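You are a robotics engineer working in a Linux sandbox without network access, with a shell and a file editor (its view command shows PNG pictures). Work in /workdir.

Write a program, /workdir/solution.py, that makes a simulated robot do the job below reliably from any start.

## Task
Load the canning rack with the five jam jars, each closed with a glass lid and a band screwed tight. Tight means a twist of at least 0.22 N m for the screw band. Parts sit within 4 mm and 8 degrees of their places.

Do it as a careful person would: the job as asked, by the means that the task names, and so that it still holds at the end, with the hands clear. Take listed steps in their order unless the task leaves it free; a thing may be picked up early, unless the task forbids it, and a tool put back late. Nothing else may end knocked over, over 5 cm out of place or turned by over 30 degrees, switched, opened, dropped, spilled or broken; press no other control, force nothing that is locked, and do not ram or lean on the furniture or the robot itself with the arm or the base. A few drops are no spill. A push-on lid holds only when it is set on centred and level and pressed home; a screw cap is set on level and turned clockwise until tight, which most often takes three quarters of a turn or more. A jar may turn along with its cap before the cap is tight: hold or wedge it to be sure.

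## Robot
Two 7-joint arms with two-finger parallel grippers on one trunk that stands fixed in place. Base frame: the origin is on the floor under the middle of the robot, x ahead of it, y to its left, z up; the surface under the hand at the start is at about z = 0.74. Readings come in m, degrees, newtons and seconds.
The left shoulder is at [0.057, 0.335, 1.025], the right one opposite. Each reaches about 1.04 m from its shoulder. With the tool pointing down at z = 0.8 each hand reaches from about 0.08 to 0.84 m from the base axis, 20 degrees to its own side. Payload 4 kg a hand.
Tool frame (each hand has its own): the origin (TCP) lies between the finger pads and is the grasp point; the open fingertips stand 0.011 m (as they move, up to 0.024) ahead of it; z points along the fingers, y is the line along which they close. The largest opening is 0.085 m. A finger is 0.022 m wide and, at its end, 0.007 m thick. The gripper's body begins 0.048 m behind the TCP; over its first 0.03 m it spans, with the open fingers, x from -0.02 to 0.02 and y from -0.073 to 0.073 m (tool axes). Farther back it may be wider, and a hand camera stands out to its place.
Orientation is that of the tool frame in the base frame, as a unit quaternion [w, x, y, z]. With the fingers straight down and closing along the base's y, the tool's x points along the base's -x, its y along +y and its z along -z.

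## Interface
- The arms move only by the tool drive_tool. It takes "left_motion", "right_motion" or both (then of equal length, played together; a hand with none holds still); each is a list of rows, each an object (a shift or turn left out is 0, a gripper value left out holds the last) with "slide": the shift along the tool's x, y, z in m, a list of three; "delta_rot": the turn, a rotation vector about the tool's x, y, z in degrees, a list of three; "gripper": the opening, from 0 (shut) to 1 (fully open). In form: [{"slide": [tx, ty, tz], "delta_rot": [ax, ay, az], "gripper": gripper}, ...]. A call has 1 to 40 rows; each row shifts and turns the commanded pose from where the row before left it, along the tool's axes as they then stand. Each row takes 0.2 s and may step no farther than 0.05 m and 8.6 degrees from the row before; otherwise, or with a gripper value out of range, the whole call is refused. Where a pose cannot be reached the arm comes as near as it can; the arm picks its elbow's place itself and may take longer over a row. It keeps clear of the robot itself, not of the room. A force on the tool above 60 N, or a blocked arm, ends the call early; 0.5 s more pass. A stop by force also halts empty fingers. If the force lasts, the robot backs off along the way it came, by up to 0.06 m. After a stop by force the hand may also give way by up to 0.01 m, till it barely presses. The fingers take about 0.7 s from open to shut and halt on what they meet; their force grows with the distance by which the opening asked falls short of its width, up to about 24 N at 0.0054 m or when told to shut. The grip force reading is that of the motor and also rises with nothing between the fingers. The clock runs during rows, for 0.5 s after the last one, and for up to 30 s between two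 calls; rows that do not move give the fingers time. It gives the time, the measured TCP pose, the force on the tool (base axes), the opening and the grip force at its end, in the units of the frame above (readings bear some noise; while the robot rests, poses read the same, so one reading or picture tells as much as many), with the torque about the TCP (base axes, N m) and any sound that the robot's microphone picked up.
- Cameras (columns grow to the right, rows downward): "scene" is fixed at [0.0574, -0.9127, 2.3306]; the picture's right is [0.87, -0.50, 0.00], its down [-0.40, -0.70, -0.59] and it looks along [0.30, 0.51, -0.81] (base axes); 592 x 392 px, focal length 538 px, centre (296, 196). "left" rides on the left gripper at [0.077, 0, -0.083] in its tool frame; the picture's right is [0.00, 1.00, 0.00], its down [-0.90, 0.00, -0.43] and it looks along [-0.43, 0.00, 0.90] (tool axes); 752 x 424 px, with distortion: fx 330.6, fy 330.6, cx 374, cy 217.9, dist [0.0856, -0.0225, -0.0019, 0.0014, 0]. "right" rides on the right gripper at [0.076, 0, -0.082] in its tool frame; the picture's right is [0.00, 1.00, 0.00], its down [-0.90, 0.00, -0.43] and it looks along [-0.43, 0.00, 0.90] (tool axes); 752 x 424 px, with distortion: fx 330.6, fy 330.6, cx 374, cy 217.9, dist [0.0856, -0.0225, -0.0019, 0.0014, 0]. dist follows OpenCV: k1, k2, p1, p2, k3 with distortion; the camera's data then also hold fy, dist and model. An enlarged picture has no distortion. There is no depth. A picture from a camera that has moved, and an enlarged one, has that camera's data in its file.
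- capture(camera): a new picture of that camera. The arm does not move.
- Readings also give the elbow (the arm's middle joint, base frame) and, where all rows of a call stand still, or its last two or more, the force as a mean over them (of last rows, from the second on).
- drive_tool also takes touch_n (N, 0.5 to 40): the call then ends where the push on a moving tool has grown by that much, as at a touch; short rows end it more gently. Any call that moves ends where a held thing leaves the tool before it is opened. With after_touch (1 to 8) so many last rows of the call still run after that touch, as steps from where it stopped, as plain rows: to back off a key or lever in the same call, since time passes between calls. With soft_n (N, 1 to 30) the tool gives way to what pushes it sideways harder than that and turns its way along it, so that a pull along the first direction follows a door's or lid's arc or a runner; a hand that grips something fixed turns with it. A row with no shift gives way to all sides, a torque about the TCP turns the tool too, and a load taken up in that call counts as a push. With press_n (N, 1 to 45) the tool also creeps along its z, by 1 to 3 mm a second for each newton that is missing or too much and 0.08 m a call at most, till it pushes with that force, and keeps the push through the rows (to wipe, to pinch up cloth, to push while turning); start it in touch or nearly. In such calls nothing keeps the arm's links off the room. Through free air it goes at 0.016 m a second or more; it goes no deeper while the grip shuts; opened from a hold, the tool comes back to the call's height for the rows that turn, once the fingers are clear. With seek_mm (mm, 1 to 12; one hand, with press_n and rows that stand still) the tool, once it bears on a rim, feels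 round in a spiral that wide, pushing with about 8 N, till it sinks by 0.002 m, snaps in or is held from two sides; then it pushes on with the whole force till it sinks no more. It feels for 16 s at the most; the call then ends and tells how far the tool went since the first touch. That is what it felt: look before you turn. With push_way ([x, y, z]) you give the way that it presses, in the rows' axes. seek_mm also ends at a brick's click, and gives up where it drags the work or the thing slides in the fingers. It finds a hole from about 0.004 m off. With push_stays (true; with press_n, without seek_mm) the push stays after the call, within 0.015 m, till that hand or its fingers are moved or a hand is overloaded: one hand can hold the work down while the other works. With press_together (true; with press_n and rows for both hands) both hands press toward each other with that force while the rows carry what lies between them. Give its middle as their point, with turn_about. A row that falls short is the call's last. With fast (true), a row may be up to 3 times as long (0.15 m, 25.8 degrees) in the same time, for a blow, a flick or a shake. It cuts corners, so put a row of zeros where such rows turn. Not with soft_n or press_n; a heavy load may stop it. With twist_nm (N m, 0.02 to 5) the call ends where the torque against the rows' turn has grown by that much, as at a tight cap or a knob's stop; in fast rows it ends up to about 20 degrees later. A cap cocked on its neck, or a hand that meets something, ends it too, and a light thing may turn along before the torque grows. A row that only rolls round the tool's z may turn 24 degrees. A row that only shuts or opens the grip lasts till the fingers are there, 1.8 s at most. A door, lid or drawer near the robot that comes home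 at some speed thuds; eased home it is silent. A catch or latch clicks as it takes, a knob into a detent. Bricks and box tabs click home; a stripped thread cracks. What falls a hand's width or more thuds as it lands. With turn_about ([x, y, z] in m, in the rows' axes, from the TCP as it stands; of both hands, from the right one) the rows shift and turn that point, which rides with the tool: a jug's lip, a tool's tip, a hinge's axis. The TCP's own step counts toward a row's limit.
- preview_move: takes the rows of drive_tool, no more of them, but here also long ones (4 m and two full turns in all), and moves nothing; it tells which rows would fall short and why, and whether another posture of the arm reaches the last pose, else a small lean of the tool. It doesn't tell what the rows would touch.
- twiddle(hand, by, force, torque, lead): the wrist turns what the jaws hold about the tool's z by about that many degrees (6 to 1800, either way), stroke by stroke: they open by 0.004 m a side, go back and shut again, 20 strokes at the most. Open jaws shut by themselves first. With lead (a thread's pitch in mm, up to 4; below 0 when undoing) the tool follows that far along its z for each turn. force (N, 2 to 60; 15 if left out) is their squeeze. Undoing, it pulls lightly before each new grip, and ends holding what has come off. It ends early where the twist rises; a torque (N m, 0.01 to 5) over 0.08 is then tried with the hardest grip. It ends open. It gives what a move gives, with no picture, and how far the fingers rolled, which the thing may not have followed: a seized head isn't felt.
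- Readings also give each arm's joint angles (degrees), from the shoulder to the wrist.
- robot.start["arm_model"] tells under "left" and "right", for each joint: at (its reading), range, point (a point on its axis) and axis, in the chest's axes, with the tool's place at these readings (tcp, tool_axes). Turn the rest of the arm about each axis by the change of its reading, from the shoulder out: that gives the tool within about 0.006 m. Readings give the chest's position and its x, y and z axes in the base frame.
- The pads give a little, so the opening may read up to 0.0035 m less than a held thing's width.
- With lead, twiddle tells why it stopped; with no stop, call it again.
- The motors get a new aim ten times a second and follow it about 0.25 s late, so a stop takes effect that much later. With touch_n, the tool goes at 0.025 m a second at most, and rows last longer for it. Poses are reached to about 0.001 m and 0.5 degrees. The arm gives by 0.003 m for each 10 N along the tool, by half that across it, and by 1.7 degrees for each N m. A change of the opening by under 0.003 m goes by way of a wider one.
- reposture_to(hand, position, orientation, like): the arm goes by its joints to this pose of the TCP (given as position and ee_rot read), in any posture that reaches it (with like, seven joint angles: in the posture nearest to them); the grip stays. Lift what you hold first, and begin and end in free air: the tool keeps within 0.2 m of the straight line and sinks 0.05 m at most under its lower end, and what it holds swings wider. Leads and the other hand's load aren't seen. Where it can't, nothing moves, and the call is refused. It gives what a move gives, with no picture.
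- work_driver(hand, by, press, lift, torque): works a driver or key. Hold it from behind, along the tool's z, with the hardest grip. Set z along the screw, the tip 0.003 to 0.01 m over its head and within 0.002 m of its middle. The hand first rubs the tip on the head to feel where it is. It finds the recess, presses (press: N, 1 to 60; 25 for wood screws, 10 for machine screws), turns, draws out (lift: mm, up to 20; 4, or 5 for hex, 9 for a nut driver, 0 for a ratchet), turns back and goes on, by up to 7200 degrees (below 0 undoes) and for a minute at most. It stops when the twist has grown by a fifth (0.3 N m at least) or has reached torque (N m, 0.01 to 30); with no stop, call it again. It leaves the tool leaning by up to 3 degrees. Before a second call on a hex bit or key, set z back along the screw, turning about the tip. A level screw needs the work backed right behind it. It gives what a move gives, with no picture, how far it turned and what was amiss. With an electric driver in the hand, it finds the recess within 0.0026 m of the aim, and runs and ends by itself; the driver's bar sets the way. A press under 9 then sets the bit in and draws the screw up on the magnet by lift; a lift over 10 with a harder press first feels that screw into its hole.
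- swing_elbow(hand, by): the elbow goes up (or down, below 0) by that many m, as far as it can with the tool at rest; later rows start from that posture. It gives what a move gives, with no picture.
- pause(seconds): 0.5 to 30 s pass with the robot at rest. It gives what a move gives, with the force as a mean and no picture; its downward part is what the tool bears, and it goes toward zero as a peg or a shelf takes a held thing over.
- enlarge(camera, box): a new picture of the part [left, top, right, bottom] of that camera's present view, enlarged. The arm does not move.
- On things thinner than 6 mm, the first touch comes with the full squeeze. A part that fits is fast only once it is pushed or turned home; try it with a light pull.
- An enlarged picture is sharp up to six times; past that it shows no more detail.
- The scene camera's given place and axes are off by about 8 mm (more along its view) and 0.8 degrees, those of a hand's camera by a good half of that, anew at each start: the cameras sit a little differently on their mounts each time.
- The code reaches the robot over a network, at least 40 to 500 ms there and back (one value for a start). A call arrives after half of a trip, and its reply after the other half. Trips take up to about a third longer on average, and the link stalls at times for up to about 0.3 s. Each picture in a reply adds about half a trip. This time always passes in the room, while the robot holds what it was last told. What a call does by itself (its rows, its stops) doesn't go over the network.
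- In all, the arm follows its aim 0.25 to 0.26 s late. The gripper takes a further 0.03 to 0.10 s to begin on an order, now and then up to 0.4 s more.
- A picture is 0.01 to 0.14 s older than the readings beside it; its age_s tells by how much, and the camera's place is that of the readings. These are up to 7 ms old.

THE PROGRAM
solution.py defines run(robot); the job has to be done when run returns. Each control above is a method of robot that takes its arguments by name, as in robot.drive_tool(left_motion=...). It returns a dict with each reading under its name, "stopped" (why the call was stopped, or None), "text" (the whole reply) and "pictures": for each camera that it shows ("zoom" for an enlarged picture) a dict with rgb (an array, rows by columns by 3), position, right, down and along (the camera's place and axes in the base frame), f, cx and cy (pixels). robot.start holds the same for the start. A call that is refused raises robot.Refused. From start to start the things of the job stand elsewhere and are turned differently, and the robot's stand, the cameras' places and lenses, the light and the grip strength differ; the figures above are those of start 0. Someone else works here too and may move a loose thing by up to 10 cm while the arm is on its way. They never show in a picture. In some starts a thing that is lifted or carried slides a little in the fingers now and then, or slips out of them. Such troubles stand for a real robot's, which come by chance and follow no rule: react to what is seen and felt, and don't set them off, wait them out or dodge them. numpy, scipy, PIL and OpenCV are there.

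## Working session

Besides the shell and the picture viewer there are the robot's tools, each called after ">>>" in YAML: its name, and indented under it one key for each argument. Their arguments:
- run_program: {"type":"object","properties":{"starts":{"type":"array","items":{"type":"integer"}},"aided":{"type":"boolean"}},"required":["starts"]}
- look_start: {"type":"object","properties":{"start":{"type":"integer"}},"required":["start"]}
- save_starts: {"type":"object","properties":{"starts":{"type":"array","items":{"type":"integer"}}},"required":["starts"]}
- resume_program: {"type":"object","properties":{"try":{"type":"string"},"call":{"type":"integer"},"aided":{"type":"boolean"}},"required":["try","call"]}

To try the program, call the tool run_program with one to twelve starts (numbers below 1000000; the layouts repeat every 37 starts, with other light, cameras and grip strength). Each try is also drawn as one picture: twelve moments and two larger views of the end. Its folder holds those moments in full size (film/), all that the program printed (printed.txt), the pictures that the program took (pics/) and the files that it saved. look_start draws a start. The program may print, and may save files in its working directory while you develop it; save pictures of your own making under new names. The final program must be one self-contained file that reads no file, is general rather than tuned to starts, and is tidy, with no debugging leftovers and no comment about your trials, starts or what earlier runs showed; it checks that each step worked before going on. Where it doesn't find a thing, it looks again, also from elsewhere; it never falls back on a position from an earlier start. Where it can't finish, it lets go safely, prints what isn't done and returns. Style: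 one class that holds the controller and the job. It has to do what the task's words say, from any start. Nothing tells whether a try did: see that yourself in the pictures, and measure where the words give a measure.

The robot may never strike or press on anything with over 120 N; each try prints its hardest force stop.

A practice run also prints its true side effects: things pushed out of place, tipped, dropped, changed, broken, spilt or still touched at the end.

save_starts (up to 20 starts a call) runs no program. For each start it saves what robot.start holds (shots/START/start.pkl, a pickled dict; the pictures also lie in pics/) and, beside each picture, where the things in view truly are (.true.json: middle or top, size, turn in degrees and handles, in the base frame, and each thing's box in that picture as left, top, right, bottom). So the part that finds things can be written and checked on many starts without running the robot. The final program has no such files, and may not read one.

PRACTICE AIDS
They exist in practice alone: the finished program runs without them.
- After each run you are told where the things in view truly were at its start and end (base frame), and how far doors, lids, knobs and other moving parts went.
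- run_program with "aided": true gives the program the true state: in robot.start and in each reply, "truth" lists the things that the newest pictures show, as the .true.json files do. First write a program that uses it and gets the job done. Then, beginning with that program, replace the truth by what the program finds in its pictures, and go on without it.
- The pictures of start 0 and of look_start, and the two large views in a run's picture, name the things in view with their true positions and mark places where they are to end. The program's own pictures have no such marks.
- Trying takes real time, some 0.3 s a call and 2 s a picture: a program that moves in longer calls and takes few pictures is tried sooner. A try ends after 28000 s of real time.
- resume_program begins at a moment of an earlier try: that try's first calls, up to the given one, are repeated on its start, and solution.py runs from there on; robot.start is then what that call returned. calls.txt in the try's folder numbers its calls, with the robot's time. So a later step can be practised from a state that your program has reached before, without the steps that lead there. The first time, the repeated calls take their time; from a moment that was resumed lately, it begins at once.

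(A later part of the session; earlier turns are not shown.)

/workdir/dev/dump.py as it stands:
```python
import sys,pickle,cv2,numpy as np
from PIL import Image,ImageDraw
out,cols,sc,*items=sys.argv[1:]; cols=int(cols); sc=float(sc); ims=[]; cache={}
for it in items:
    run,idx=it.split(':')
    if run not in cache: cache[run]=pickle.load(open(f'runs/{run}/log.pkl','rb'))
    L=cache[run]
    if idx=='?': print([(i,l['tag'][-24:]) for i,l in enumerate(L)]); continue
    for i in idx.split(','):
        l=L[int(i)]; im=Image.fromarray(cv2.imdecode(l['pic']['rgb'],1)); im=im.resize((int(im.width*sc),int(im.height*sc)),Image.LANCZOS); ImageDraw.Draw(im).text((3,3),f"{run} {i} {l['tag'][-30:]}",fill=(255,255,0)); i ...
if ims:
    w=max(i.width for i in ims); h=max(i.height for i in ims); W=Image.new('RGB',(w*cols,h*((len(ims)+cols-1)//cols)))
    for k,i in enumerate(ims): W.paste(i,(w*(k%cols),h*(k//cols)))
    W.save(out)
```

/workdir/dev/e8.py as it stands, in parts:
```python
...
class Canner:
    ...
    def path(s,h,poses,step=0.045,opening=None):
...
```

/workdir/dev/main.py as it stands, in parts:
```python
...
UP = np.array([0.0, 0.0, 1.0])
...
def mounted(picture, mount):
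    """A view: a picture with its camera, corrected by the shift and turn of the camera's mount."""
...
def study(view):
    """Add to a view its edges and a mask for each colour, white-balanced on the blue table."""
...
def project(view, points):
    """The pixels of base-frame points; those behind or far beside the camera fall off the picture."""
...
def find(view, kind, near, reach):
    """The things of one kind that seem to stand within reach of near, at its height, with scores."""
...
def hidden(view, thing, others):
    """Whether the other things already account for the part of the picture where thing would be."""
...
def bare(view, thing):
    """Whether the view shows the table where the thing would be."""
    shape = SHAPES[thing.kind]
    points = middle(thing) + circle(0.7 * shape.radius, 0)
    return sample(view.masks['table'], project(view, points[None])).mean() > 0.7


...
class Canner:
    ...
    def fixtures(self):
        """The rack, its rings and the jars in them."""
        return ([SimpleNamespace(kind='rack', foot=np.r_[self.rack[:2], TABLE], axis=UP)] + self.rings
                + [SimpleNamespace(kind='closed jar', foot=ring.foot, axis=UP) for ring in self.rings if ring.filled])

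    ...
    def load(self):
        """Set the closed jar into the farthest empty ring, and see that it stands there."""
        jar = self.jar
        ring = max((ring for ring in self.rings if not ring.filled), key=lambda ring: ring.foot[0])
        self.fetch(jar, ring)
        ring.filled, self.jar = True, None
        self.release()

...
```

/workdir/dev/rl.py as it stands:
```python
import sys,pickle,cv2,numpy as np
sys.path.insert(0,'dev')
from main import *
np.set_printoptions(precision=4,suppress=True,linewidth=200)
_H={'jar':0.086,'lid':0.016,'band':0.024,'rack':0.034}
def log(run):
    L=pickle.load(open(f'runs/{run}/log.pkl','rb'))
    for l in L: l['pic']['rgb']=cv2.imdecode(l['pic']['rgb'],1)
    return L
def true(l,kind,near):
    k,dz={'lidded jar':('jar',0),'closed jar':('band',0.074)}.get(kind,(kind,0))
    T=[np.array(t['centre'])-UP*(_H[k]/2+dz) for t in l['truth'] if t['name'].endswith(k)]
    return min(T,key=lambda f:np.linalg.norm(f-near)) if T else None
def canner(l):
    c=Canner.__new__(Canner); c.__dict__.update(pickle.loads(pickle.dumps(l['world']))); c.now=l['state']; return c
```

>>> run_program:
  starts: [7,12,0,30]
  aided: true

```text
start 7: the program ran to its end; ended at 1522 s after 792 calls; force stops 0; side effects: none; picture: runs/015_start7/film.png
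truly, at the start (base frame, m): canning rack middle [0.704, 0.017, 0.757], turned -87.0 degrees; apricot jam jar middle [0.46, 0.066, 0.783], turned 35.0 degrees; glass jar lid middle [0.396, -0.096, 0.748], turned -135.0 degrees; apricot jam jar middle [0.479, 0.293, 0.783], turned -137.0 degrees; glass jar lid middle [0.513, -0.11, 0.748], turned -66.0 degrees; apricot jam jar middle [0.678, 0.348, 0.783], turned -34.0 degrees; glass jar lid middle [0.665, -0.154, 0.748], turned -29.0 degrees; apricot jam jar middle [0.497, 0.166, 0.783], turned -124.0 degrees; glass jar lid middle [0.812, -0.386, 0.748], turned -179.0 degrees; apricot jam jar middle [0.707, 0.475, 0.783], turned 139.0 degrees; glass jar lid middle [0.386, -0.219, 0.748], turned -30.0 degrees; screw band middle [0.553, -0.359, 0.752], turned 66.0 degrees; screw band middle [0.463, -0.365, 0.752], turned -166.0 degrees; screw band middle [0.877, -0.238, 0.752], turned 66.0 degrees; screw band middle [0.763, -0.185, 0.752], turned -74.0 degrees; screw band middle [0.725, -0.288, 0.752], turned -36.0 degrees
truly, at the end (base frame, m): canning rack middle [0.704, 0.017, 0.757], turned -87.0 degrees; apricot jam jar middle [0.773, 0.022, 0.788], turned -103.0 degrees; glass jar lid middle [0.773, 0.022, 0.832], turned 104.0 degrees; apricot jam jar middle [0.72, 0.085, 0.788], turned -168.0 degrees; glass jar lid middle [0.645, 0.053, 0.832], turned -31.0 degrees; apricot jam jar middle [0.648, -0.027, 0.788], turned 82.0 degrees; glass jar lid middle [0.721, 0.085, 0.832], turned 3.0 degrees; apricot jam jar middle [0.729, -0.048, 0.788], turned -171.0 degrees; glass jar lid middle [0.647, -0.027, 0.832], turned 24.0 degrees; apricot jam jar middle [0.645, 0.054, 0.788], turned 86.0 degrees; glass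 jar lid middle [0.728, -0.047, 0.832], turned -36.0 degrees; screw band middle [0.72, 0.085, 0.831], turned 159.0 degrees; screw band middle [0.773, 0.022, 0.831], turned 52.0 degrees; screw band middle [0.645, 0.054, 0.831], turned -14.0 degrees; screw band middle [0.648, -0.027, 0.831], turned 40.0 degrees; screw band middle [0.729, -0.048, 0.831], turned 3.0 degrees
te ring True [0.6456 0.0552 0.745 ] err [0.5 0.4 0. ] tilt 0 yaw -87.0
783 1506.4 check_grip 0.2 [-0.0079  0.      0.0886] 5.0 err [0.2 1.8 0.2] tilt 0 yaw -14.0
787 1513.4 move touch True [0.0, 0.9, -2.3] short 9.9
788 1514.2 put closed jar [ 0.6457  0.0553  0.8349 58.6012  5.    ] dz 0.8 err [0.1 1.5 0.8] tilt 0 yaw -14.0 [0.5, 0.1, -2.6]
Done: five jars are closed tight and stand in the rack.
============================================================================================================================================================================================================================================================================================================================================================================================================================================================================================================================================================================================================================================================================================================================================================================================================================================================================================================================================================================================================================================================================================================================================================================================================================================================================================================================================================================================================================================================================================================================================================================================================================================================================================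========================================================================================================================================================================================================================================================================================================================================================================================================================================================================================

start 12: the program ran to its end; ended at 1215 s after 576 calls; force stops 0; side effects: none; picture: runs/015_start12/film.png
truly, at the start (base frame, m): canning rack middle [0.731, 0.113, 0.757], turned -174.0 degrees; apricot jam jar middle [0.739, 0.406, 0.783], turned 69.0 degrees; glass jar lid middle [0.599, -0.185, 0.748], turned -92.0 degrees; apricot jam jar middle [0.494, 0.269, 0.783], turned -89.0 degrees; glass jar lid middle [0.661, -0.119, 0.748], turned 87.0 degrees; apricot jam jar middle [0.708, 0.552, 0.783], turned 90.0 degrees; glass jar lid middle [0.454, -0.1, 0.748], turned -81.0 degrees; apricot jam jar middle [0.531, 0.125, 0.783], turned 16.0 degrees; glass jar lid middle [0.489, 0.019, 0.748], turned 39.0 degrees; apricot jam jar middle [0.579, 0.445, 0.783], turned -114.0 degrees; glass jar lid middle [0.573, -0.31, 0.748], turned 119.0 degrees; screw band middle [0.898, -0.314, 0.752], turned -172.0 degrees; screw band middle [0.619, -0.423, 0.752], turned -14.0 degrees; screw band middle [0.739, -0.065, 0.752], turned -87.0 degrees; screw band middle [0.753, -0.155, 0.752], turned 96.0 degrees; screw band middle [0.689, -0.285, 0.752], turned 2.0 degrees
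truly, at the end (base frame, m): canning rack middle [0.731, 0.113, 0.757], turned -174.0 degrees; apricot jam jar middle [0.737, 0.043, 0.788], turned -148.0 degrees; glass jar lid middle [0.683, 0.165, 0.832], turned -85.0 degrees; apricot jam jar middle [0.766, 0.173, 0.788], turned -157.0 degrees; glass jar lid middle [0.736, 0.043, 0.832], turned -74.0 degrees; apricot jam jar middle [0.666, 0.085, 0.788], turned -107.0 degrees; glass jar lid middle [0.766, 0.174, 0.832], turned -80.0 degrees; apricot jam jar middle [0.798, 0.098, 0.788], turned 162.0 degrees; glass jar lid middle [0.798, 0.097, 0.832], turned -167.0 degrees; apricot jam jar middle [0.683, 0.164, 0.788], turned -173.0 degrees; glass jar lid middle [0.667, 0.085, 0.832], turned 7.0 degrees; screw band middle [0.666, 0.085, 0.831], turned -54.0 degrees; screw band middle [0.766, 0.173, 0.831], turned 29.0 degrees; screw band middle [0.683, 0.164, 0.831], turned -60.0 degrees; screw band middle [0.737, 0.043, 0.831], turned -70.0 degrees; screw band middle [0.798, 0.098, 0.831], turned -121.0 degrees
6668 0.0844 0.745 ] err [-0.1 -0.3  0. ] tilt 0 yaw -174.0
566 1196.1 check_grip 1.7 [-0.0005  0.      0.0883] 0.0 err [ 0.3 -1.6  0.7] tilt 0 yaw -54.0
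571 1204.7 move touch True [-1.1, -0.4, -2.3] short 10.0
572 1205.8 put closed jar [  0.6671   0.084    0.8343 -62.357    0.    ] dz 1.1 err [0.5 0.  1.1] tilt 0 yaw -55.0 [-0.1, 0.7, -2.1]
Done: five jars are closed tight and stand in the rack.
====================================================================================================================================================================================================================================================================================================================================================================================================================================================================================================================================================================================================================================================================================================================================================================================================================================================================================================================================================================================================================================================================================================================================================================================================================================================================================================================================================================================================================================================================================================================================================================================================================================================================================================================================================================================================================================================================================================================================================================================================================================================================================================================================================================================

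start 0: the program ran to its end; ended at 1158 s after 578 calls; force stops 0; side effects: none; picture: runs/015_start0/film.png
truly, at the start (base frame, m): canning rack middle [0.437, 0.05, 0.757], turned -104.0 degrees; apricot jam jar middle [0.667, 0.141, 0.783], turned 120.0 degrees; glass jar lid middle [0.38, -0.282, 0.748], turned 46.0 degrees; apricot jam jar middle [0.681, 0.377, 0.783], turned 141.0 degrees; glass jar lid middle [0.738, -0.443, 0.748], turned -114.0 degrees; apricot jam jar middle [0.719, 0.233, 0.783], turned -25.0 degrees; glass jar lid middle [0.719, -0.092, 0.748], turned -15.0 degrees; apricot jam jar middle [0.491, 0.446, 0.783], turned -135.0 degrees; glass jar lid middle [0.766, 0.092, 0.748], turned 118.0 degrees; apricot jam jar middle [0.787, 0.466, 0.783], turned 48.0 degrees; glass jar lid middle [0.65, -0.209, 0.748], turned 145.0 degrees; screw band middle [0.459, -0.403, 0.752], turned 54.0 degrees; screw band middle [0.515, -0.169, 0.752], turned -64.0 degrees; screw band middle [0.474, -0.318, 0.752], turned 178.0 degrees; screw band middle [0.852, -0.292, 0.752], turned -150.0 degrees; screw band middle [0.689, -0.329, 0.752], turned 146.0 degrees
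truly, at the end (base frame, m): canning rack middle [0.437, 0.05, 0.757], turned -104.0 degrees; apricot jam jar middle [0.504, 0.032, 0.788], turned -77.0 degrees; glass jar lid middle [0.373, 0.024, 0.832], turned -117.0 degrees; apricot jam jar middle [0.393, 0.103, 0.788], turned 62.0 degrees; glass jar lid middle [0.443, -0.02, 0.832], turned -82.0 degrees; apricot jam jar middle [0.475, 0.108, 0.788], turned -43.0 degrees; glass jar lid middle [0.505, 0.033, 0.832], turned -121.0 degrees; apricot jam jar middle [0.443, -0.02, 0.788], turned 142.0 degrees; glass jar lid middle [0.392, 0.104, 0.832], turned 102.0 degrees; apricot jam jar middle [0.374, 0.024, 0.788], turned 126.0 degrees; glass jar lid middle [0.475, 0.107, 0.832], turned -162.0 degrees; screw band middle [0.393, 0.103, 0.831], turned 120.0 degrees; screw band middle [0.504, 0.032, 0.831], turned -133.0 degrees; screw band middle [0.443, -0.02, 0.831], turned -161.0 degrees; screw band middle [0.374, 0.024, 0.831], turned 130.0 degrees; screw band middle [0.475, 0.108, 0.831], turned -109.0 degrees
1 0.0237 0.745 ] err [ 1.1 -0.3  0. ] tilt 0 yaw -104.0
568 1140.6 check_grip 1.8 [-0.0011  0.      0.0918] -0.5 err [-0.5 -0.3 -0.3] tilt 1 yaw 130.0
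573 1148.6 move touch True [0.0, -0.4, -2.5] short 8.1
574 1149.5 put closed jar [  0.3725   0.0255   0.8359 108.6383  -0.453 ] dz -0.9 err [-0.4  0.1 -0.9] tilt 0 yaw 130.0 [0.2, -0.4, -2.7]
Done: five jars are closed tight and stand in the rack.
====================================================================================================================================================================================================================================================================================================================================================================================================================================================================================================================================================================================================================================================================================================================================================================================================================================================================================================================================================================================================================================================================================================================================================================================================================================================================================================================================================================================================================================================================================================================================================================================================================================================================================================================================================================================================================================================================================================================================================================================================================================================================================================================================================================================

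start 30: the program ran to its end; ended at 1053 s after 574 calls; force stops 0; side effects: none; picture: runs/015_start30/film.png
truly, at the start (base frame, m): canning rack middle [0.672, 0.155, 0.757], turned 90.0 degrees; apricot jam jar middle [0.498, 0.106, 0.783], turned 62.0 degrees; glass jar lid middle [0.467, -0.126, 0.748], turned 41.0 degrees; apricot jam jar middle [0.431, 0.3, 0.783], turned 145.0 degrees; glass jar lid middle [0.625, -0.131, 0.748], turned 49.0 degrees; apricot jam jar middle [0.544, 0.425, 0.783], turned -7.0 degrees; glass jar lid middle [0.522, 0.025, 0.748], turned 102.0 degrees; apricot jam jar middle [0.485, 0.213, 0.783], turned 171.0 degrees; glass jar lid middle [0.608, -0.049, 0.748], turned 135.0 degrees; apricot jam jar middle [0.771, 0.341, 0.783], turned -44.0 degrees; glass jar lid middle [0.482, -0.318, 0.748], turned -27.0 degrees; screw band middle [0.544, -0.235, 0.752], turned 97.0 degrees; screw band middle [0.605, -0.314, 0.752], turned -97.0 degrees; screw band middle [0.724, -0.026, 0.752], turned 161.0 degrees; screw band middle [0.427, 0.004, 0.752], turned 46.0 degrees; screw band middle [0.747, -0.271, 0.752], turned -160.0 degrees
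truly, at the end (base frame, m): canning rack middle [0.672, 0.155, 0.757], turned 90.0 degrees; glass jar lid middle [0.727, 0.196, 0.832], turned 8.0 degrees; apricot jam jar middle [0.651, 0.09, 0.788], turned 125.0 degrees; glass jar lid middle [0.651, 0.222, 0.832], turned 55.0 degrees; apricot jam jar middle [0.651, 0.221, 0.788], turned -50.0 degrees; glass jar lid middle [0.65, 0.09, 0.832], turned 144.0 degrees; apricot jam jar middle [0.602, 0.155, 0.788], turned -69.0 degrees; glass jar lid middle [0.603, 0.155, 0.832], turned 26.0 degrees; screw band middle [0.728, 0.196, 0.831], turned 149.0 degrees; screw band middle [0.651, 0.221, 0.831], turned -11.0 degrees; screw band middle [0.651, 0.09, 0.831], turned -165.0 degrees; screw band middle [0.602, 0.155, 0.831], turned -69.0 degrees
True [0.6018 0.1552 0.745 ] err [-0.2  0.3  0. ] tilt 0 yaw 90.0
566 1040.9 check_grip 1.1 [0.     0.     0.0872] 0.0 err [-0.3  0.5 -0.4] tilt 0 yaw -69.0
569 1045.9 move touch True [0.4, -0.6, -2.3] short 8.3
570 1046.7 put closed jar [ 0.6018  0.1552  0.8315 -3.2605  0.    ] dz -0.8 err [-0.5  0.6 -0.8] tilt 0 yaw -69.0 [0.7, -0.5, -3.3]
Done: five jars are closed tight and stand in the rack.
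====================================================================================================================================================================================================================================================================================================================================================================================================================================================================================================================================================================================================================================================================================================================================================================================================================================================================================================================================================================================================================================================================================================================================================================================================================================================================================================================================================================================================================================================================================================================================================================================================================================================================================================================================================================================================================================================================================================================================================================================================================================================================================================================================================================================
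```

```bash
cd /workdir; cat > dev/sm.py <<'E'
import sys,re,glob,numpy as np
for d in sorted(sum((glob.glob('runs/'+a+'*') for a in sys.argv[1:]),[])):
    L=open(d+'/printed.txt').read().split('\n'); print('##',d); E={}; tw=[]; dz={}; ex=[]; n=0
    for l in L:
        w=l.split()
        if l.startswith(('At ','   !','Not','Could','Trace','  File')) or 'Error' in l: print(l[:230])
        elif len(w)>3:
            m=re.search(r'err \[([^\]]*)\]',l); e=np.array(m.group(1).split(),float) if m else None
            if w[2]=='locate':
                if 'False' in l: print(l[:150])
                elif e is not None:
                    E.setdefault(w[3],[]).append(np.hypot(*e[:2]))
                    if np.hypot(*e[:2])>2.5: print(l[:150])
            if w[2]=='check_grip' and (float(w[3])>3 or e is not None and np.linalg.norm(e)>3): print(l[:150])
            if w[2]=='twist_home':
                n+=1
                if w[3]=='True': tw.append((n,float(w[8].strip('],')))); n=0
            if w[2]=='put': dz.setdefault(w[3],[]).append(float(w[w.index('dz')+1]))
            if w[2]=='move' and (w[4]=='False' or not 6<float(w[-1])<13): print(l[:150])
            if w[2]=='take_stock': print(*w[:4],'min',l[-16:])
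    print({k:(round(float(np.mean(v)),1),round(float(max(v)),1)) for k,v in E.items()}); print('twist',tw); print('dz',dz)
E
python3 dev/sm.py 015
```

```text
## runs/015_start0
35 67.4 take_stock 15 min , ('jar', 0.71)]
At 111.8 s: the fingers did not close on the lid
72 135.6 take_stock 15 min , ('lid', 0.73)]
101 185.2 move touch True [0.1, -1.0, 0.4] short 13.9
145 301.8 check_grip 3.8 [-0.0008  0.      0.0921] -0.3 err [-0.3  0.5 -0.7] tilt 0 yaw -109.0
203 397.3 check_grip 4.1 [-0.0004 -0.      0.0203] 0.0 err [-0.1  0.   0.4] tilt 1 yaw -11.0
342 692.8 check_grip 4.2 [-0.0015  0.      0.0924] -0.2 err [ 0.6 -0.3 -1.1] tilt 0 yaw -137.0
507 994.7 move touch True [-0.4, 0.2, 0.6] short 14.0
565 1135.4 check_grip 3.8 [-0.0011  0.      0.0918] -0.5 err [ 1.2  1.  -0.8] tilt 0 yaw 85.0
{'jar': (0.8, 1.4), 'lid': (0.6, 1.0), 'ring': (0.8, 1.1), 'band': (1.3, 1.4), 'lidded': (1.0, 2.1), 'closed': (1.2, 1.7)}
twist [(4, 0.46), (1, 0.46), (1, 0.45), (1, 0.43), (6, 0.44)]
dz {'jar': [0.1, -0.2, 0.1, 0.3, 0.0], 'lid': [2.0, 1.2, 1.7, 0.9, 0.6], 'band': [4.7, 0.5, -0.1, -0.5, 5.1], 'closed': [-0.4, 1.0, -1.1, 0.6, -0.9]}
## runs/015_start12
35 75.2 take_stock 15 min , ('jar', 0.73)]
45 96.0 check_grip 25.9 [ 0.012  -0.      0.0835] 0.1 err [ 8.5 -4.6  9. ] tilt 1 yaw 17.0
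52 105.4 move touch True [-2.3, 1.7, 2.0] short 17.6
86 163.8 move touch True [-0.3, -0.5, -0.5] short 14.4
253 528.9 check_grip 1.7 [-0.0159  0.      0.0885] 10.0 err [ 1.8 -0.9  3. ] tilt 0 yaw 31.0
316 634.1 move touch True [-0.9, 0.6, -0.3] short 13.6
359 753.7 check_grip 3.1 [-0.0317 -0.      0.0872] 20.0 err [ 0.1  0.7 -0. ] tilt 0 yaw -65.0
518 1057.5 move touch True [-0.1, -0.1, 0.1] short 14.1
{'jar': (0.6, 1.1), 'lid': (1.1, 1.6), 'band': (0.7, 1.3), 'lidded': (1.8, 2.3), 'closed': (1.1, 1.7), 'ring': (0.7, 1.0)}
twist [(5, 0.48), (1, 0.47), (3, 0.43), (1, 0.44), (2, 0.44)]
dz {'jar': [8.6, -0.2, 0.0, 0.2, 0.2], 'lid': [0.2, 0.8, 1.6, 0.6, 1.2], 'band': [5.3, 0.6, 5.3, -0.2, 4.2], 'closed': [0.4, 0.5, 0.2, 1.0, 1.1]}
## runs/015_start30
36 66.9 take_stock 15 min , ('lid', 0.69)]
89 141.1 move touch True [0.2, 0.0, -0.4] short 13.8
{'jar': (0.8, 1.2), 'lid': (0.9, 1.4), 'band': (0.6, 1.0), 'lidded': (1.3, 1.7), 'closed': (1.1, 1.8), 'ring': (0.4, 0.5)}
twist [(5, 0.78), (1, 0.54), (1, 0.61), (1, 0.62), (1, 0.56)]
dz {'jar': [0.1, 0.1, 0.3, -0.2, -1.3], 'lid': [1.1, 0.7, 1.8, 0.2, 2.1], 'band': [5.0, -0.4, 0.7, -0.4, -0.3], 'closed': [1.3, -1.0, -0.9, -0.5, -0.8]}
## runs/015_start7
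35 72.9 take_stock 14 min ), ('lid', 0.7)]
48 99.1 take_stock 14 min , ('lid', 0.79)]
61 126.5 take_stock 14 min , ('jar', 0.81)]
96 188.2 move touch True [0.8, -0.5, -0.9] short 14.6
304 611.0 move touch True [-0.3, -0.1, 0.9] short 20.9
411 809.2 check_grip 7.9 [ 0.0038 -0.      0.0197] -7.2 err [-6.  -0.6 -5.4] tilt 6 yaw 114.0
415 814.3 move touch True [-0.3, 0.3, 1.0] short 25.8
419 817.5 check_grip 0.2 [ 0.0038 -0.      0.0197] -7.2 err [-2.9 -0.6 -6.3] tilt 18 yaw 113.0
425 824.0 move touch True [1.4, 0.9, 0.8] short 25.9
429 827.9 move touch True [0.5, -0.2, 0.0] short 25.6
435 833.6 move touch True [-0.1, -0.4, 0.8] short 25.7
439 837.9 move touch True [-0.6, -0.5, 0.2] short 25.5
443 841.9 move touch True [1.0, -0.2, 1.2] short 26.0
447 845.1 check_grip 1.8 [ 0.0038 -0.      0.0197] -7.2 err [-2.5 -0.9 -6.5] tilt 17 yaw 114.0
453 851.7 move touch True [-0.6, -0.3, 0.6] short 25.5
457 855.9 move touch True [0.5, -0.3, 1.6] short 25.6
461 859.8 move touch True [-0.8, -0.3, -0.3] short 25.5
467 865.6 move touch True [-0.1, 0.2, 1.0] short 25.1
473 871.3 move touch True [0.1, 0.1, 0.8] short 25.4
477 875.2 move touch True [0.3, -0.2, -0.4] short 25.5
At 876.1 s: the band does not go down at the lidded jar
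481 886.0 check_grip 0.9 [ 0.0038 -0.      0.0197] -7.2 err [-0.3 -2.7 -6. ] tilt 18 yaw 178.0
500 915.6 take_stock 4 min , ('jar', 0.82)]
513 937.6 take_stock 4 min , ('jar', 0.85)]
526 967.2 take_stock 4 min , ('jar', 0.85)]
540 999.1 move touch True [-0.4, -0.5, -0.4] short 13.5
At 1168.5 s: no lid is in sight
631 1186.9 take_stock 2 min , ('band', 0.9)]
644 1209.9 take_stock 2 min , ('jar', 0.82)]
657 1237.6 take_stock 2 min , ('jar', 0.82)]
At 1237.6 s: no lid is in sight
668 1261.9 take_stock 2 min , ('band', 0.9)]
681 1285.6 take_stock 2 min , ('jar', 0.81)]
694 1314.7 take_stock 2 min , ('jar', 0.82)]
At 1314.7 s: no lid is in sight
705 1338.5 take_stock 3 min , ('lid', 0.73)]
{'ring': (0.4, 0.8), 'lid': (0.9, 1.4), 'jar': (0.6, 1.3), 'band': (0.6, 1.2), 'lidded': (0.5, 1.1), 'closed': (1.1, 2.3)}
twist [(5, 0.44), (1, 0.46), (1, 0.59), (3, 0.66), (1, 0.51)]
dz {'lid': [1.4, 1.8, 2.6, 1.2, 1.0], 'band': [5.8, -0.2, -0.7, -78.4, 4.9, -0.2], 'closed': [0.9, 0.8, 1.3, 0.6, 0.8], 'jar': [0.4, 0.2, 0.1]}
```

```bash
cd /workdir && awk '$1>=50 && $1<=80 || /^At/' runs/015_start0/printed.txt | grep -v ==== | cut -c1-200; echo; awk '$1>=36 && $1<=66' runs/015_start12/printed.txt | cut -c1-200; echo;  awk '$1>=400 && $1<=420' runs/015_start7/printed.txt | cut -c1-200; python3 - <<'E'
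import pickle
for r,a,b in(('015_start0',50,72),('015_start12',36,66),('015_start7',400,420),('015_start7',620,706)):
    print([(i,l['call']) for i,l in enumerate(pickle.load(open(f'runs/{r}/log.pkl','rb'))) if a<=l['call']<=b])
E
```

```text
52 99.3 move touch True [0.0, 0.5, -2.5] short 9.0
53 100.2 put jar [  0.3207   0.1996   0.8003 -27.1718   0.    ] dz 0.1 err [-0.8  0.6  0.1] tilt 0 yaw 75.0 [-0.4, 0.4, -3.6]
57 106.3 locate lid True [ 0.38   -0.2818  0.74  ] err [0.  0.2 0. ] tilt 0 yaw 46.0
At 111.8 s: the fingers did not close on the lid
72 135.6 locate ring True [0.5051 0.0328 0.745 ] err [0.2 0.1 0. ] tilt 0 yaw -104.0
72 135.6 take_stock 15 [('band', 0.91), ('jar', 0.9), ('band', 0.87), ('band', 0.87), ('band', 0.87), ('jar', 0.83), ('band', 0.83), ('lid', 0.8), ('lid', 0.79), ('jar', 0.79), ('jar', 0.78), ('jar', 
74 140.3 locate lid True [ 0.7189 -0.0923  0.74  ] err [-0.1 -0.3  0. ] tilt 0 yaw -15.0
77 145.8 take_hold right lid [ 0.7189 -0.0923  0.7671 20.0633  0.    ] 0.0454 [0.7, 0.3, -0.7] [17.2, 72.0, -10.1, 33.3, 9.8, 75.5, -2.9] [ 0.71 -0.   75.68  0.08]
78 145.8 check_grip 0.5 [-0.0002 -0.      0.0266] 0.0 err [-0.1 -0.3 -0. ] tilt 0 yaw -15.0

37 81.9 locate jar True [0.5307 0.125  0.74  ] err [-0.3 -0.   0. ] tilt 0 yaw 16.0
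41 90.1 take_hold left jar [  0.5307   0.125    0.8001 -23.924    0.    ] 0.0542 [-0.4, -0.1, 0.1] [11.9, 45.3, -19.1, 90.6, 18.5, 47.3, -14.7] [ 0.52 -0.   46.    0.01]
42 90.1 check_grip 1.3 [0.0003 0.     0.0604] 0.0 err [-0.3 -0.   0. ] tilt 0 yaw 16.0
45 96.0 check_grip 25.9 [ 0.012  -0.      0.0835] 0.1 err [ 8.5 -4.6  9. ] tilt 1 yaw 17.0
52 105.4 move touch True [-2.3, 1.7, 2.0] short 17.6
53 106.4 put jar [  0.3492   0.1855   0.8321 -27.0921   0.1017] dz 8.6 err [ 8.5 -4.2  8.6] tilt 0 yaw 17.0 [-0.4, 2.0, -1.0]
57 111.3 locate lid True [0.49   0.0177 0.74  ] err [ 1.  -1.3  0. ] tilt 0 yaw 39.0
60 117.5 take_hold left lid [  0.49     0.0177   0.7671 -36.3424   0.    ] 0.0461 [0.2, 0.6, -0.4] [23.8, 50.6, -20.5, 87.5, 21.8, 45.9, -16.3] [ 0.54 -0.   44.32  0.12]
61 117.5 check_grip 0.8 [0.0004 0.     0.027 ] 0.0 err [ 1.2 -1.  -0. ] tilt 0 yaw 39.0
64 123.3 locate jar True [0.3532 0.1836 0.74  ] err [ 0.2 -0.4  0. ] tilt 0 yaw 17.0
64 123.3 check_grip 0.3 [0.0004 0.     0.027 ] 0.0 err [1.5 0.2 0.5] tilt 0 yaw 49.0
66 125.0 locate jar True [0.3532 0.1834 0.74  ] err [ 0.2 -0.6  0. ] tilt 0 yaw 17.0
66 125.0 check_grip 1.6 [0.0004 0.     0.027 ] 0.0 err [ 0.8 -0.6 -0.2] tilt 0 yaw 49.0

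403 793.7 locate band True [ 0.7642 -0.1848  0.74  ] err [1.2 0.2 0. ] tilt 0 yaw -74.0
407 800.6 take_hold right band [ 0.7639 -0.1849  0.7646 12.0554  5.    ] 0.0562 [0.7, -0.3, 0.2] [14.0, 69.1, 8.4, 39.9, -8.7, 66.3, 3.8] [ 0.7   0.01 67.47 -0.07]
408 800.6 check_grip 0.2 [-0.002  -0.      0.0251] 5.0 err [ 0.2 -0.  -0. ] tilt 0 yaw -74.0
411 809.2 locate lidded jar True [0.42   0.1395 0.74  ] err [-0.  -0.5  0. ] tilt 0 yaw -64.0
411 809.2 check_grip 7.9 [ 0.0038 -0.      0.0197] -7.2 err [-6.  -0.6 -5.4] tilt 6 yaw 114.0
415 814.3 move touch True [-0.3, 0.3, 1.0] short 25.8
419 817.5 locate lidded jar True [0.4202 0.1398 0.74  ] err [ 0.2 -0.2  0. ] tilt 0 yaw -64.0
419 817.5 check_grip 0.2 [ 0.0038 -0.      0.0197] -7.2 err [-2.9 -0.6 -6.3] tilt 18 yaw 113.0
[(17, 57), (18, 65), (19, 67), (20, 70), (21, 72)]
[(14, 37), (15, 42), (16, 45), (17, 57), (18, 61), (19, 64), (20, 66)]
[(66, 403), (67, 408), (68, 411), (69, 419)]
[(98, 624), (99, 626), (100, 629), (101, 631), (102, 633), (103, 635), (104, 637), (105, 640), (106, 642), (107, 644), (108, 646), (109, 648), (110, 650), (111, 653), (112, 655), (113, 657), (114, 661), (115, 663), (116, 666), (117, 668), (118, 670), (119, 672), (120, 674), (121, 677), (122, 679), (123, 681), (124, 683), (125, 685), (126, 687), (127, 690), (128, 692), (129, 694), (130, 698), (131, 700), (132, 703), (133, 705)]
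```

```bash
cd /workdir && python3 dev/dump.py tmp/a.png 3 0.7 015_start0:17,18 015_start12:15,16 015_start7:67,68,69,99,101; python3 - <<'E'
import pickle
L=pickle.load(open('/workdir/runs/015_start0/log.pkl','rb'))
for i in(17,18,19,20): print([(t['centre']) for t in L[i]['truth'] if 'lid' in t['name']])
L=pickle.load(open('/workdir/runs/015_start12/log.pkl','rb'))
for i in(15,16): print([(t['centre'],t['tilt']) for t in L[i]['truth'] if t['name'].endswith('jar')],L[i]['state']['left_position'],L[i]['state']['left_opening'],L[i]['state']['left_wrist_torque'])
E
```

```text
[[0.38, -0.282, 0.748], [0.738, -0.443, 0.748], [0.719, -0.092, 0.748], [0.766, 0.092, 0.748], [0.65, -0.209, 0.748]]
[[0.392, -0.35, 0.748], [0.738, -0.443, 0.748], [0.719, -0.092, 0.748], [0.766, 0.092, 0.748], [0.65, -0.209, 0.748]]
[[0.392, -0.35, 0.748], [0.738, -0.443, 0.748], [0.719, -0.092, 0.748], [0.766, 0.092, 0.748], [0.65, -0.209, 0.748]]
[[0.392, -0.35, 0.748], [0.738, -0.443, 0.748], [0.719, -0.092, 0.748], [0.766, 0.092, 0.748], [0.65, -0.209, 0.748]]
[([0.739, 0.406, 0.783], 0), ([0.494, 0.269, 0.783], 0), ([0.531, 0.125, 0.783], 0), ([0.579, 0.445, 0.783], 0)] [0.5304, 0.1251, 0.8004] 0.0542 [0.0, -0.01, 0.01]
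[([0.739, 0.406, 0.783], 0), ([0.494, 0.269, 0.783], 0), ([0.324, 0.198, 0.783], 1), ([0.579, 0.445, 0.783], 0)] [0.3211, 0.1995, 0.8323] 0.0456 [0.01, -0.16, 0.01]
```

View /workdir/tmp/a.png

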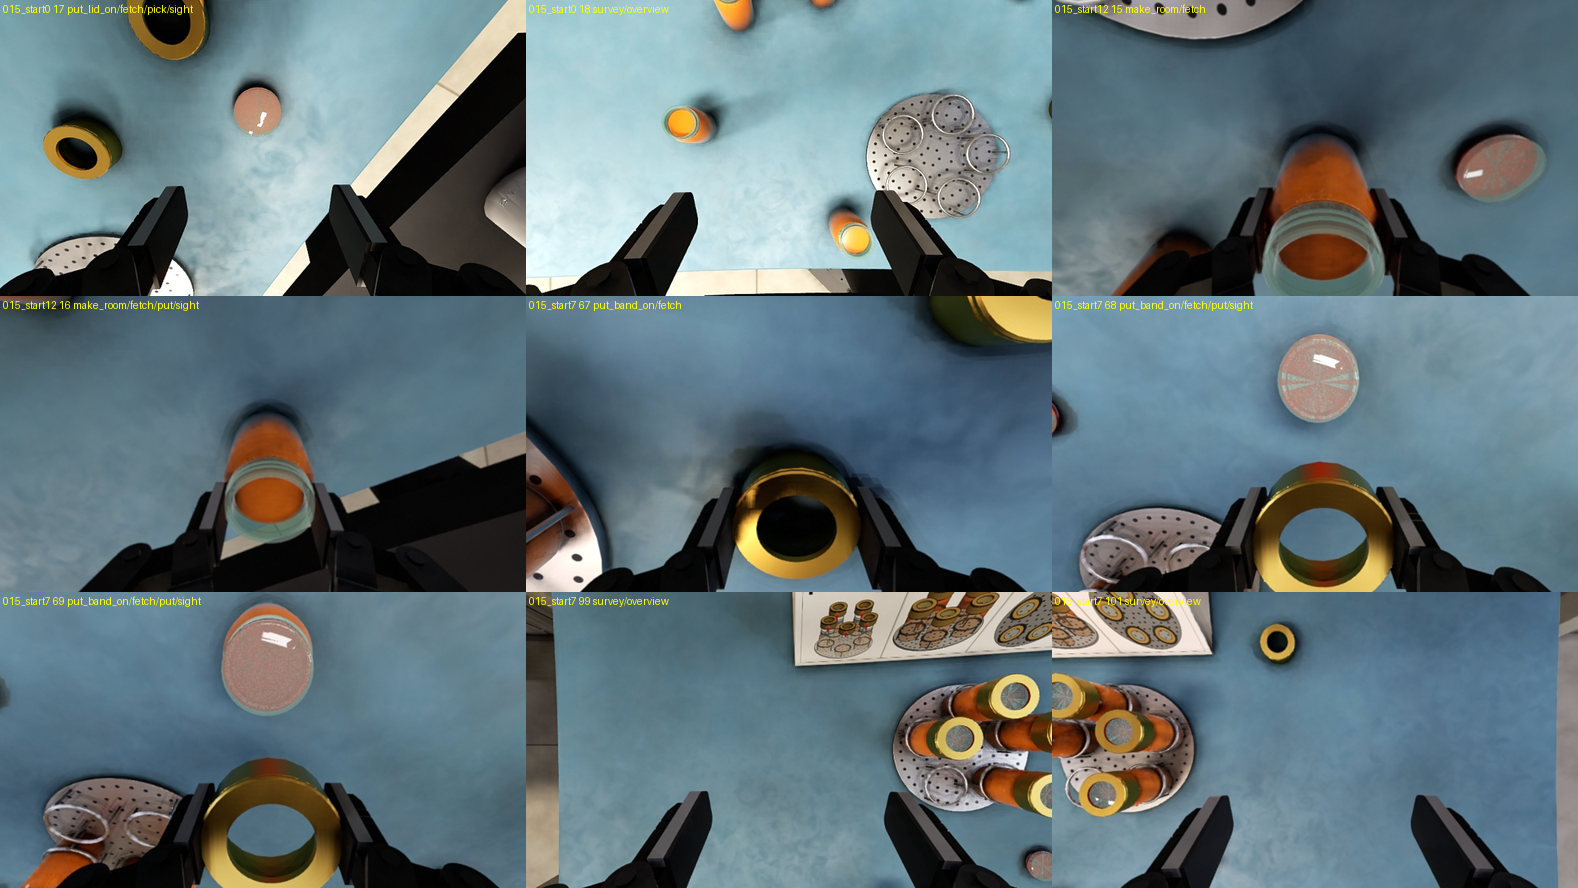

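```bash
cd /workdir && cat > tmp/d6.py <<'E'
import sys; sys.path.insert(0,'dev')
from rl import *
L=log('015_start7'); c=canner(L[101]); V=[study(mounted(l['pic'],l['mount'])) for l in L[98:102]]
T={tuple(t['centre']) for l in L[98:102] for t in l['truth'] if 'lid' in t['name'] and t['centre'][2]<0.76}; print(T)
f=np.array(list(T)[0])-0.008*UP; th=SimpleNamespace(kind='lid',foot=f,axis=UP); tiles=[]
for v in V:
    print([(t.foot,t.score) for t in find(v,'lid',f,0.02)],bare(v,th),hidden(v,th,c.fixtures()),project(v,f))
    tiles.append(np.hstack([v.rgb,cv2.merge([v.masks[k]*255 for k in('glass','brass','table')]).astype(np.uint8)]))
cv2.imwrite('tmp/a.png',np.vstack(tiles[2:])[...,::-1])
E
python3 tmp/d6.py
```

```text
{(0.513, -0.11, 0.748)}
[(array([ 0.511 , -0.0955,  0.74  ]), np.float64(0.41664441605226316))] False False [738.0117 160.8879]
[(array([ 0.5158, -0.1008,  0.74  ]), np.float64(0.46675269267653124))] False False [731.612  386.3695]
[(array([ 0.5128, -0.109 ,  0.74  ]), np.float64(0.7493484192781498))] False False [219.6247 170.1851]
[] True False [222.2504 382.0751]
```

View /workdir/tmp/a.png

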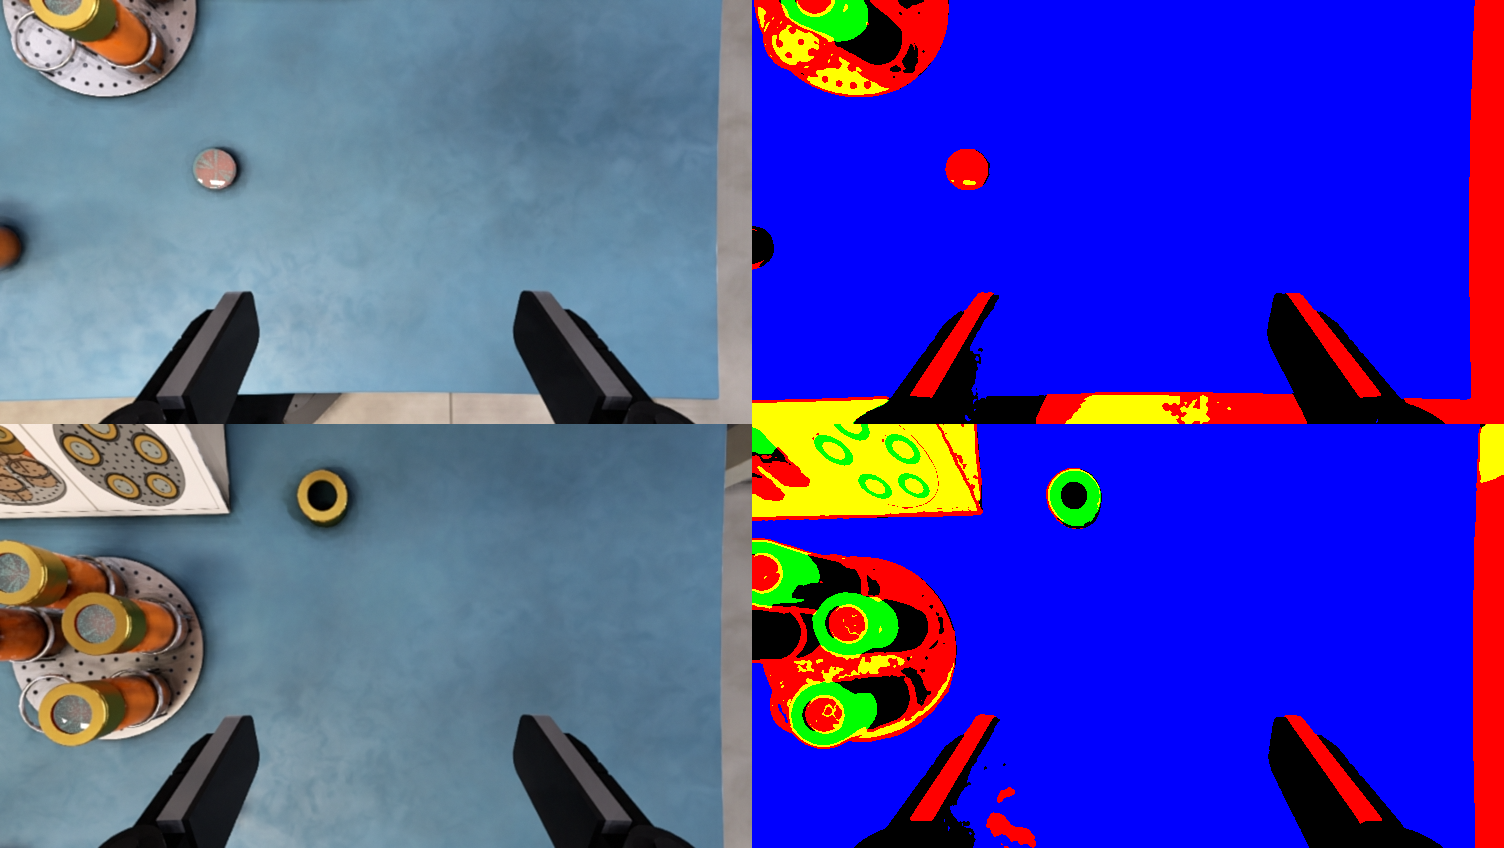

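```bash
cd /workdir && cat > tmp/d7.py <<'E'
import re,glob,sys,numpy as np
for d in sorted(glob.glob('runs/'+sys.argv[1]+'*')):
    L=open(d+'/printed.txt').read().split('\n')
    g=lambda l:np.array(re.search(r'err \[([^\]]*)\]',l).group(1).split(),float)
    for i,l in enumerate(L):
        if 'take_hold' in l: hand=l.split()[3]
        if 'locate lidded' in l: a=l
        if 'check_grip' in l: b=l
        if ' put band' in l and 'stroke' in L[i+1]:
            p=l[l.index('[')+1:l.index(']')].split(); print(d[9:],hand,p[3][:5],p[4],'jar',g(a)[:2],'band',g(b)[:2],'rel',np.hypot(*(g(a)-g(b))[:2]).round(1),l[l.index('dz'):l.index('dz')+7],re.search(r'tilt \d+',l).group(0),'|',re.sub(r'\s+',' ',L[i+1][L[i+1].index('stroke'):]).replace('err ','')[7:].replace('tilt','t'),a[-8:])
E
python3 tmp/d7.py 015
```

```text
start0 right 203.6 0. jar [-0.  -0.9] band [-0.6 -0.2] rel 0.9 dz 4.7  tilt 1 | 280 [0.3212 0.1975 0.8426] [0.3, -0.3, -3.2] band [-0. 1.1 -5. ] t 0 yaw -159.0 jar [ 1. 1.1 -1. ] t 0 yaw -46.0 yaw 75.0
start0 right 203.7 0.0066 jar [-0. -1.] band [-0.1  0. ] rel 1.0 dz 0.5  tilt 1 | 280 [0.3203 0.1978 0.8372] [0.6, -0.3, 1.0] band [-0. -0. -2.] t 0 yaw 70.0 jar [-0. -0. 0.] t 0 yaw -47.0 aw -44.0
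start0 right 203.6 0. jar [ 0.1 -0.6] band [ 0.4 -0.5] rel 0.3 dz -0.1 tilt 0 | 280 [0.3214 0.1991 0.84 ] [1.9, -0.9, 0.6] band [-1.9 0.4 -2. ] t 0 yaw 59.0 jar [-1.9 0.4 0. ] t 0 yaw 175.0 w -176.0
start0 right 203.8 0. jar [-0.2  0.1] band [-1.1  0.1] rel 0.9 dz -0.5 tilt 0 | 280 [0.3193 0.2002 0.8399] [-1.4, 1.0, -0.2] band [ 0.8 -0.9 -2. ] t 0 yaw -13.0 jar [ 0.8 -0.9 0. ] t 0 yaw 102.0 aw 110.0
start0 right 198.8 20. jar [ 0.4 -2.1] band [ 0.  -0.3] rel 1.8 dz 5.1  tilt 1 | 270 [0.3207 0.1996 0.8474] [-0.4, 0.0, -3.5] band [-0.6 -1.1 -6. ] t 1 yaw 136.0 jar [-0.6 -1.1 -1. ] t 1 yaw 86.0 aw -59.0
start12 right 200.2 0. jar [-1.6  0.1] band [-0.2 -0.1] rel 1.4 dz 5.3  tilt 0 | 280 [0.3513 0.1835 0.8435] [-0.2, 0.2, -3.9] band [ 0.4 0.1 -5. ] t 0 yaw -83.0 jar [ 0.4 0.1 -1. ] t 0 yaw 179.0 yaw 17.0
start12 right 173.0 0.0417 jar [-1.5  0.8] band [-1.6 -0.6] rel 1.4 dz 0.6  tilt 0 | 280 [ 0.5385 -0.017 0.8399] [-1.4, 0.1, 1.9] band [ 0.5 -2.2 -3. ] t 0 yaw -111.0 jar [ 0.5 -2.2 0. ] t 0 yaw -148.0 w -117.0
start12 right 173.2 5. jar [-1.4  1.2] band [ 0.7 -0. ] rel 2.4 dz 5.3  tilt 0 | 280 [ 0.5388 -0.0172 0.8439] [0.0, 0.8, -3.5] band [-0.4 0.2 -6. ] t 0 yaw -71.0 jar [-0.4 0.2 -1. ] t 0 yaw -140.0 yaw 27.0
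start12 right 173.1 5. jar [-1.3  0.3] band [ 0.1 -0.2] rel 1.5 dz -0.2 tilt 0 | 280 [ 0.5374 -0.021 0.8399] [0.5, -1.1, 0.3] band [ 0.7 0.3 -2. ] t 0 yaw 130.0 jar [0.7 0.3 0. ] t 0 yaw -163.0 w -162.0
start12 right 13.22 25. jar [-2.3 -0.4] band [-1.3 -0.4] rel 1.0 dz 4.2  tilt 0 | 115 [ 0.538 -0.0177 0.8486] [-0.8, -1.0, -3.9] band [ 0.7 1.6 -8. ] t 0 yaw 86.0 jar [ 0.7 1.6 -2. ] t 0 yaw -63.0 yaw 35.0
start30 left 116.5 0. jar [0.3 1.7] band [ 0.2 -0.2] rel 1.9 dz 5.0  tilt 0 | 280 [0.3191 0.2227 0.8444] [-0.1, -0.2, -2.3] band [ 0.3 -1.3 -7. ] t 0 yaw -75.0 jar [ 0.3 -1.3 -2. ] t 0 yaw -108.0 yaw 20.0
start30 right 204.5 0. jar [-1.  -0.7] band [-0.5 -0.3] rel 0.6 dz -0.4 tilt 0 | 280 [0.3195 0.2188 0.8396] [0.1, -0.1, 0.9] band [ 1. 0.3 -2. ] t 0 yaw 26.0 jar [1. 0.3 0. ] t 0 yaw 156.0 aw 163.0
start30 left 101.8 9.9762 jar [0.1 1.1] band [-1.   0.9] rel 1.1 dz 0.7  tilt 1 | 260 [0.4215 0.1422 0.841 ] [-0.3, -1.4, 1.4] band [-0.9 -0.9 -3. ] t 0 yaw 32.0 jar [-1.9 -0.9 0. ] t 0 yaw 118.0 aw 122.0
start30 right 192.6 0. jar [-1.1  0. ] band [0.3 0.2] rel 1.4 dz -0.4 tilt 0 | 280 [0.4197 0.14 0.8406] [0.7, 1.1, 0.9] band [-1.1 0. -2. ] t 0 yaw 174.0 jar [-1.1 -1. 0. ] t 0 yaw -61.0 aw -45.0
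start30 right 192.4 0. jar [-0.8 -0.9] band [-0.3  0.7] rel 1.7 dz -0.3 tilt 0 | 280 [0.4212 0.1387 0.8397] [2.4, 0.6, 0.5] band [-0.8 0.1 -2. ] t 0 yaw 107.0 jar [-1.8 0.1 0. ] t 0 yaw -88.0 aw -73.0
start7 right 184.8 0. jar [-0.5  0. ] band [-0.8  0.2] rel 0.4 dz 5.8  tilt 0 | 280 [0.46 0.0658 0.8432] [-0.4, 0.3, -4.6] band [-0.5 0. -7. ] t 0 yaw 98.0 jar [-0.5 0. -1. ] t 0 yaw -128.0 yaw 35.0
start7 right 188.6 0. jar [-0.2  0.4] band [-0.2 -0.5] rel 0.9 dz -0.2 tilt 0 | 280 [0.497 0.1663 0.8406] [1.3, 0.7, -0.9] band [-0.2 -0.6 -3. ] t 1 yaw -131.0 jar [-1.2 0.4 0. ] t 1 yaw -139.0 w -124.0
start7 right 192.6 0. jar [0.5 0.4] band [-0.8  0.7] rel 1.3 dz -0.7 tilt 0 | 280 [0.4208 0.1417 0.8403] [1.2, 1.1, 1.9] band [-0.5 -1.6 -2. ] t 0 yaw -11.0 jar [-0.5 -1.6 0. ] t 0 yaw -163.0 w -159.0
start7 right 192.6 5. jar [0.4 0. ] band [-0.9 -0.6] rel 1.4 dz 4.9  tilt 0 | 280 [0.4213 0.1394 0.8458] [-0.5, 0.0, -3.1] band [-0.6 0. -7. ] t 0 yaw 79.0 jar [-0.6 0. -2. ] t 0 yaw 127.0 aw -64.0
start7 right 37.60 25. jar [ 0.3 -1.1] band [ 0.5 -0.5] rel 0.6 dz -0.2 tilt 0 | 120 [0.4198 0.1423 0.8447] [-2.3, -0.3, -0.2] band [ 0.3 -1.1 -4. ] t 0 yaw -23.0 jar [ 0.3 -1.1 0. ] t 0 yaw 97.0 yaw 98.0
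```

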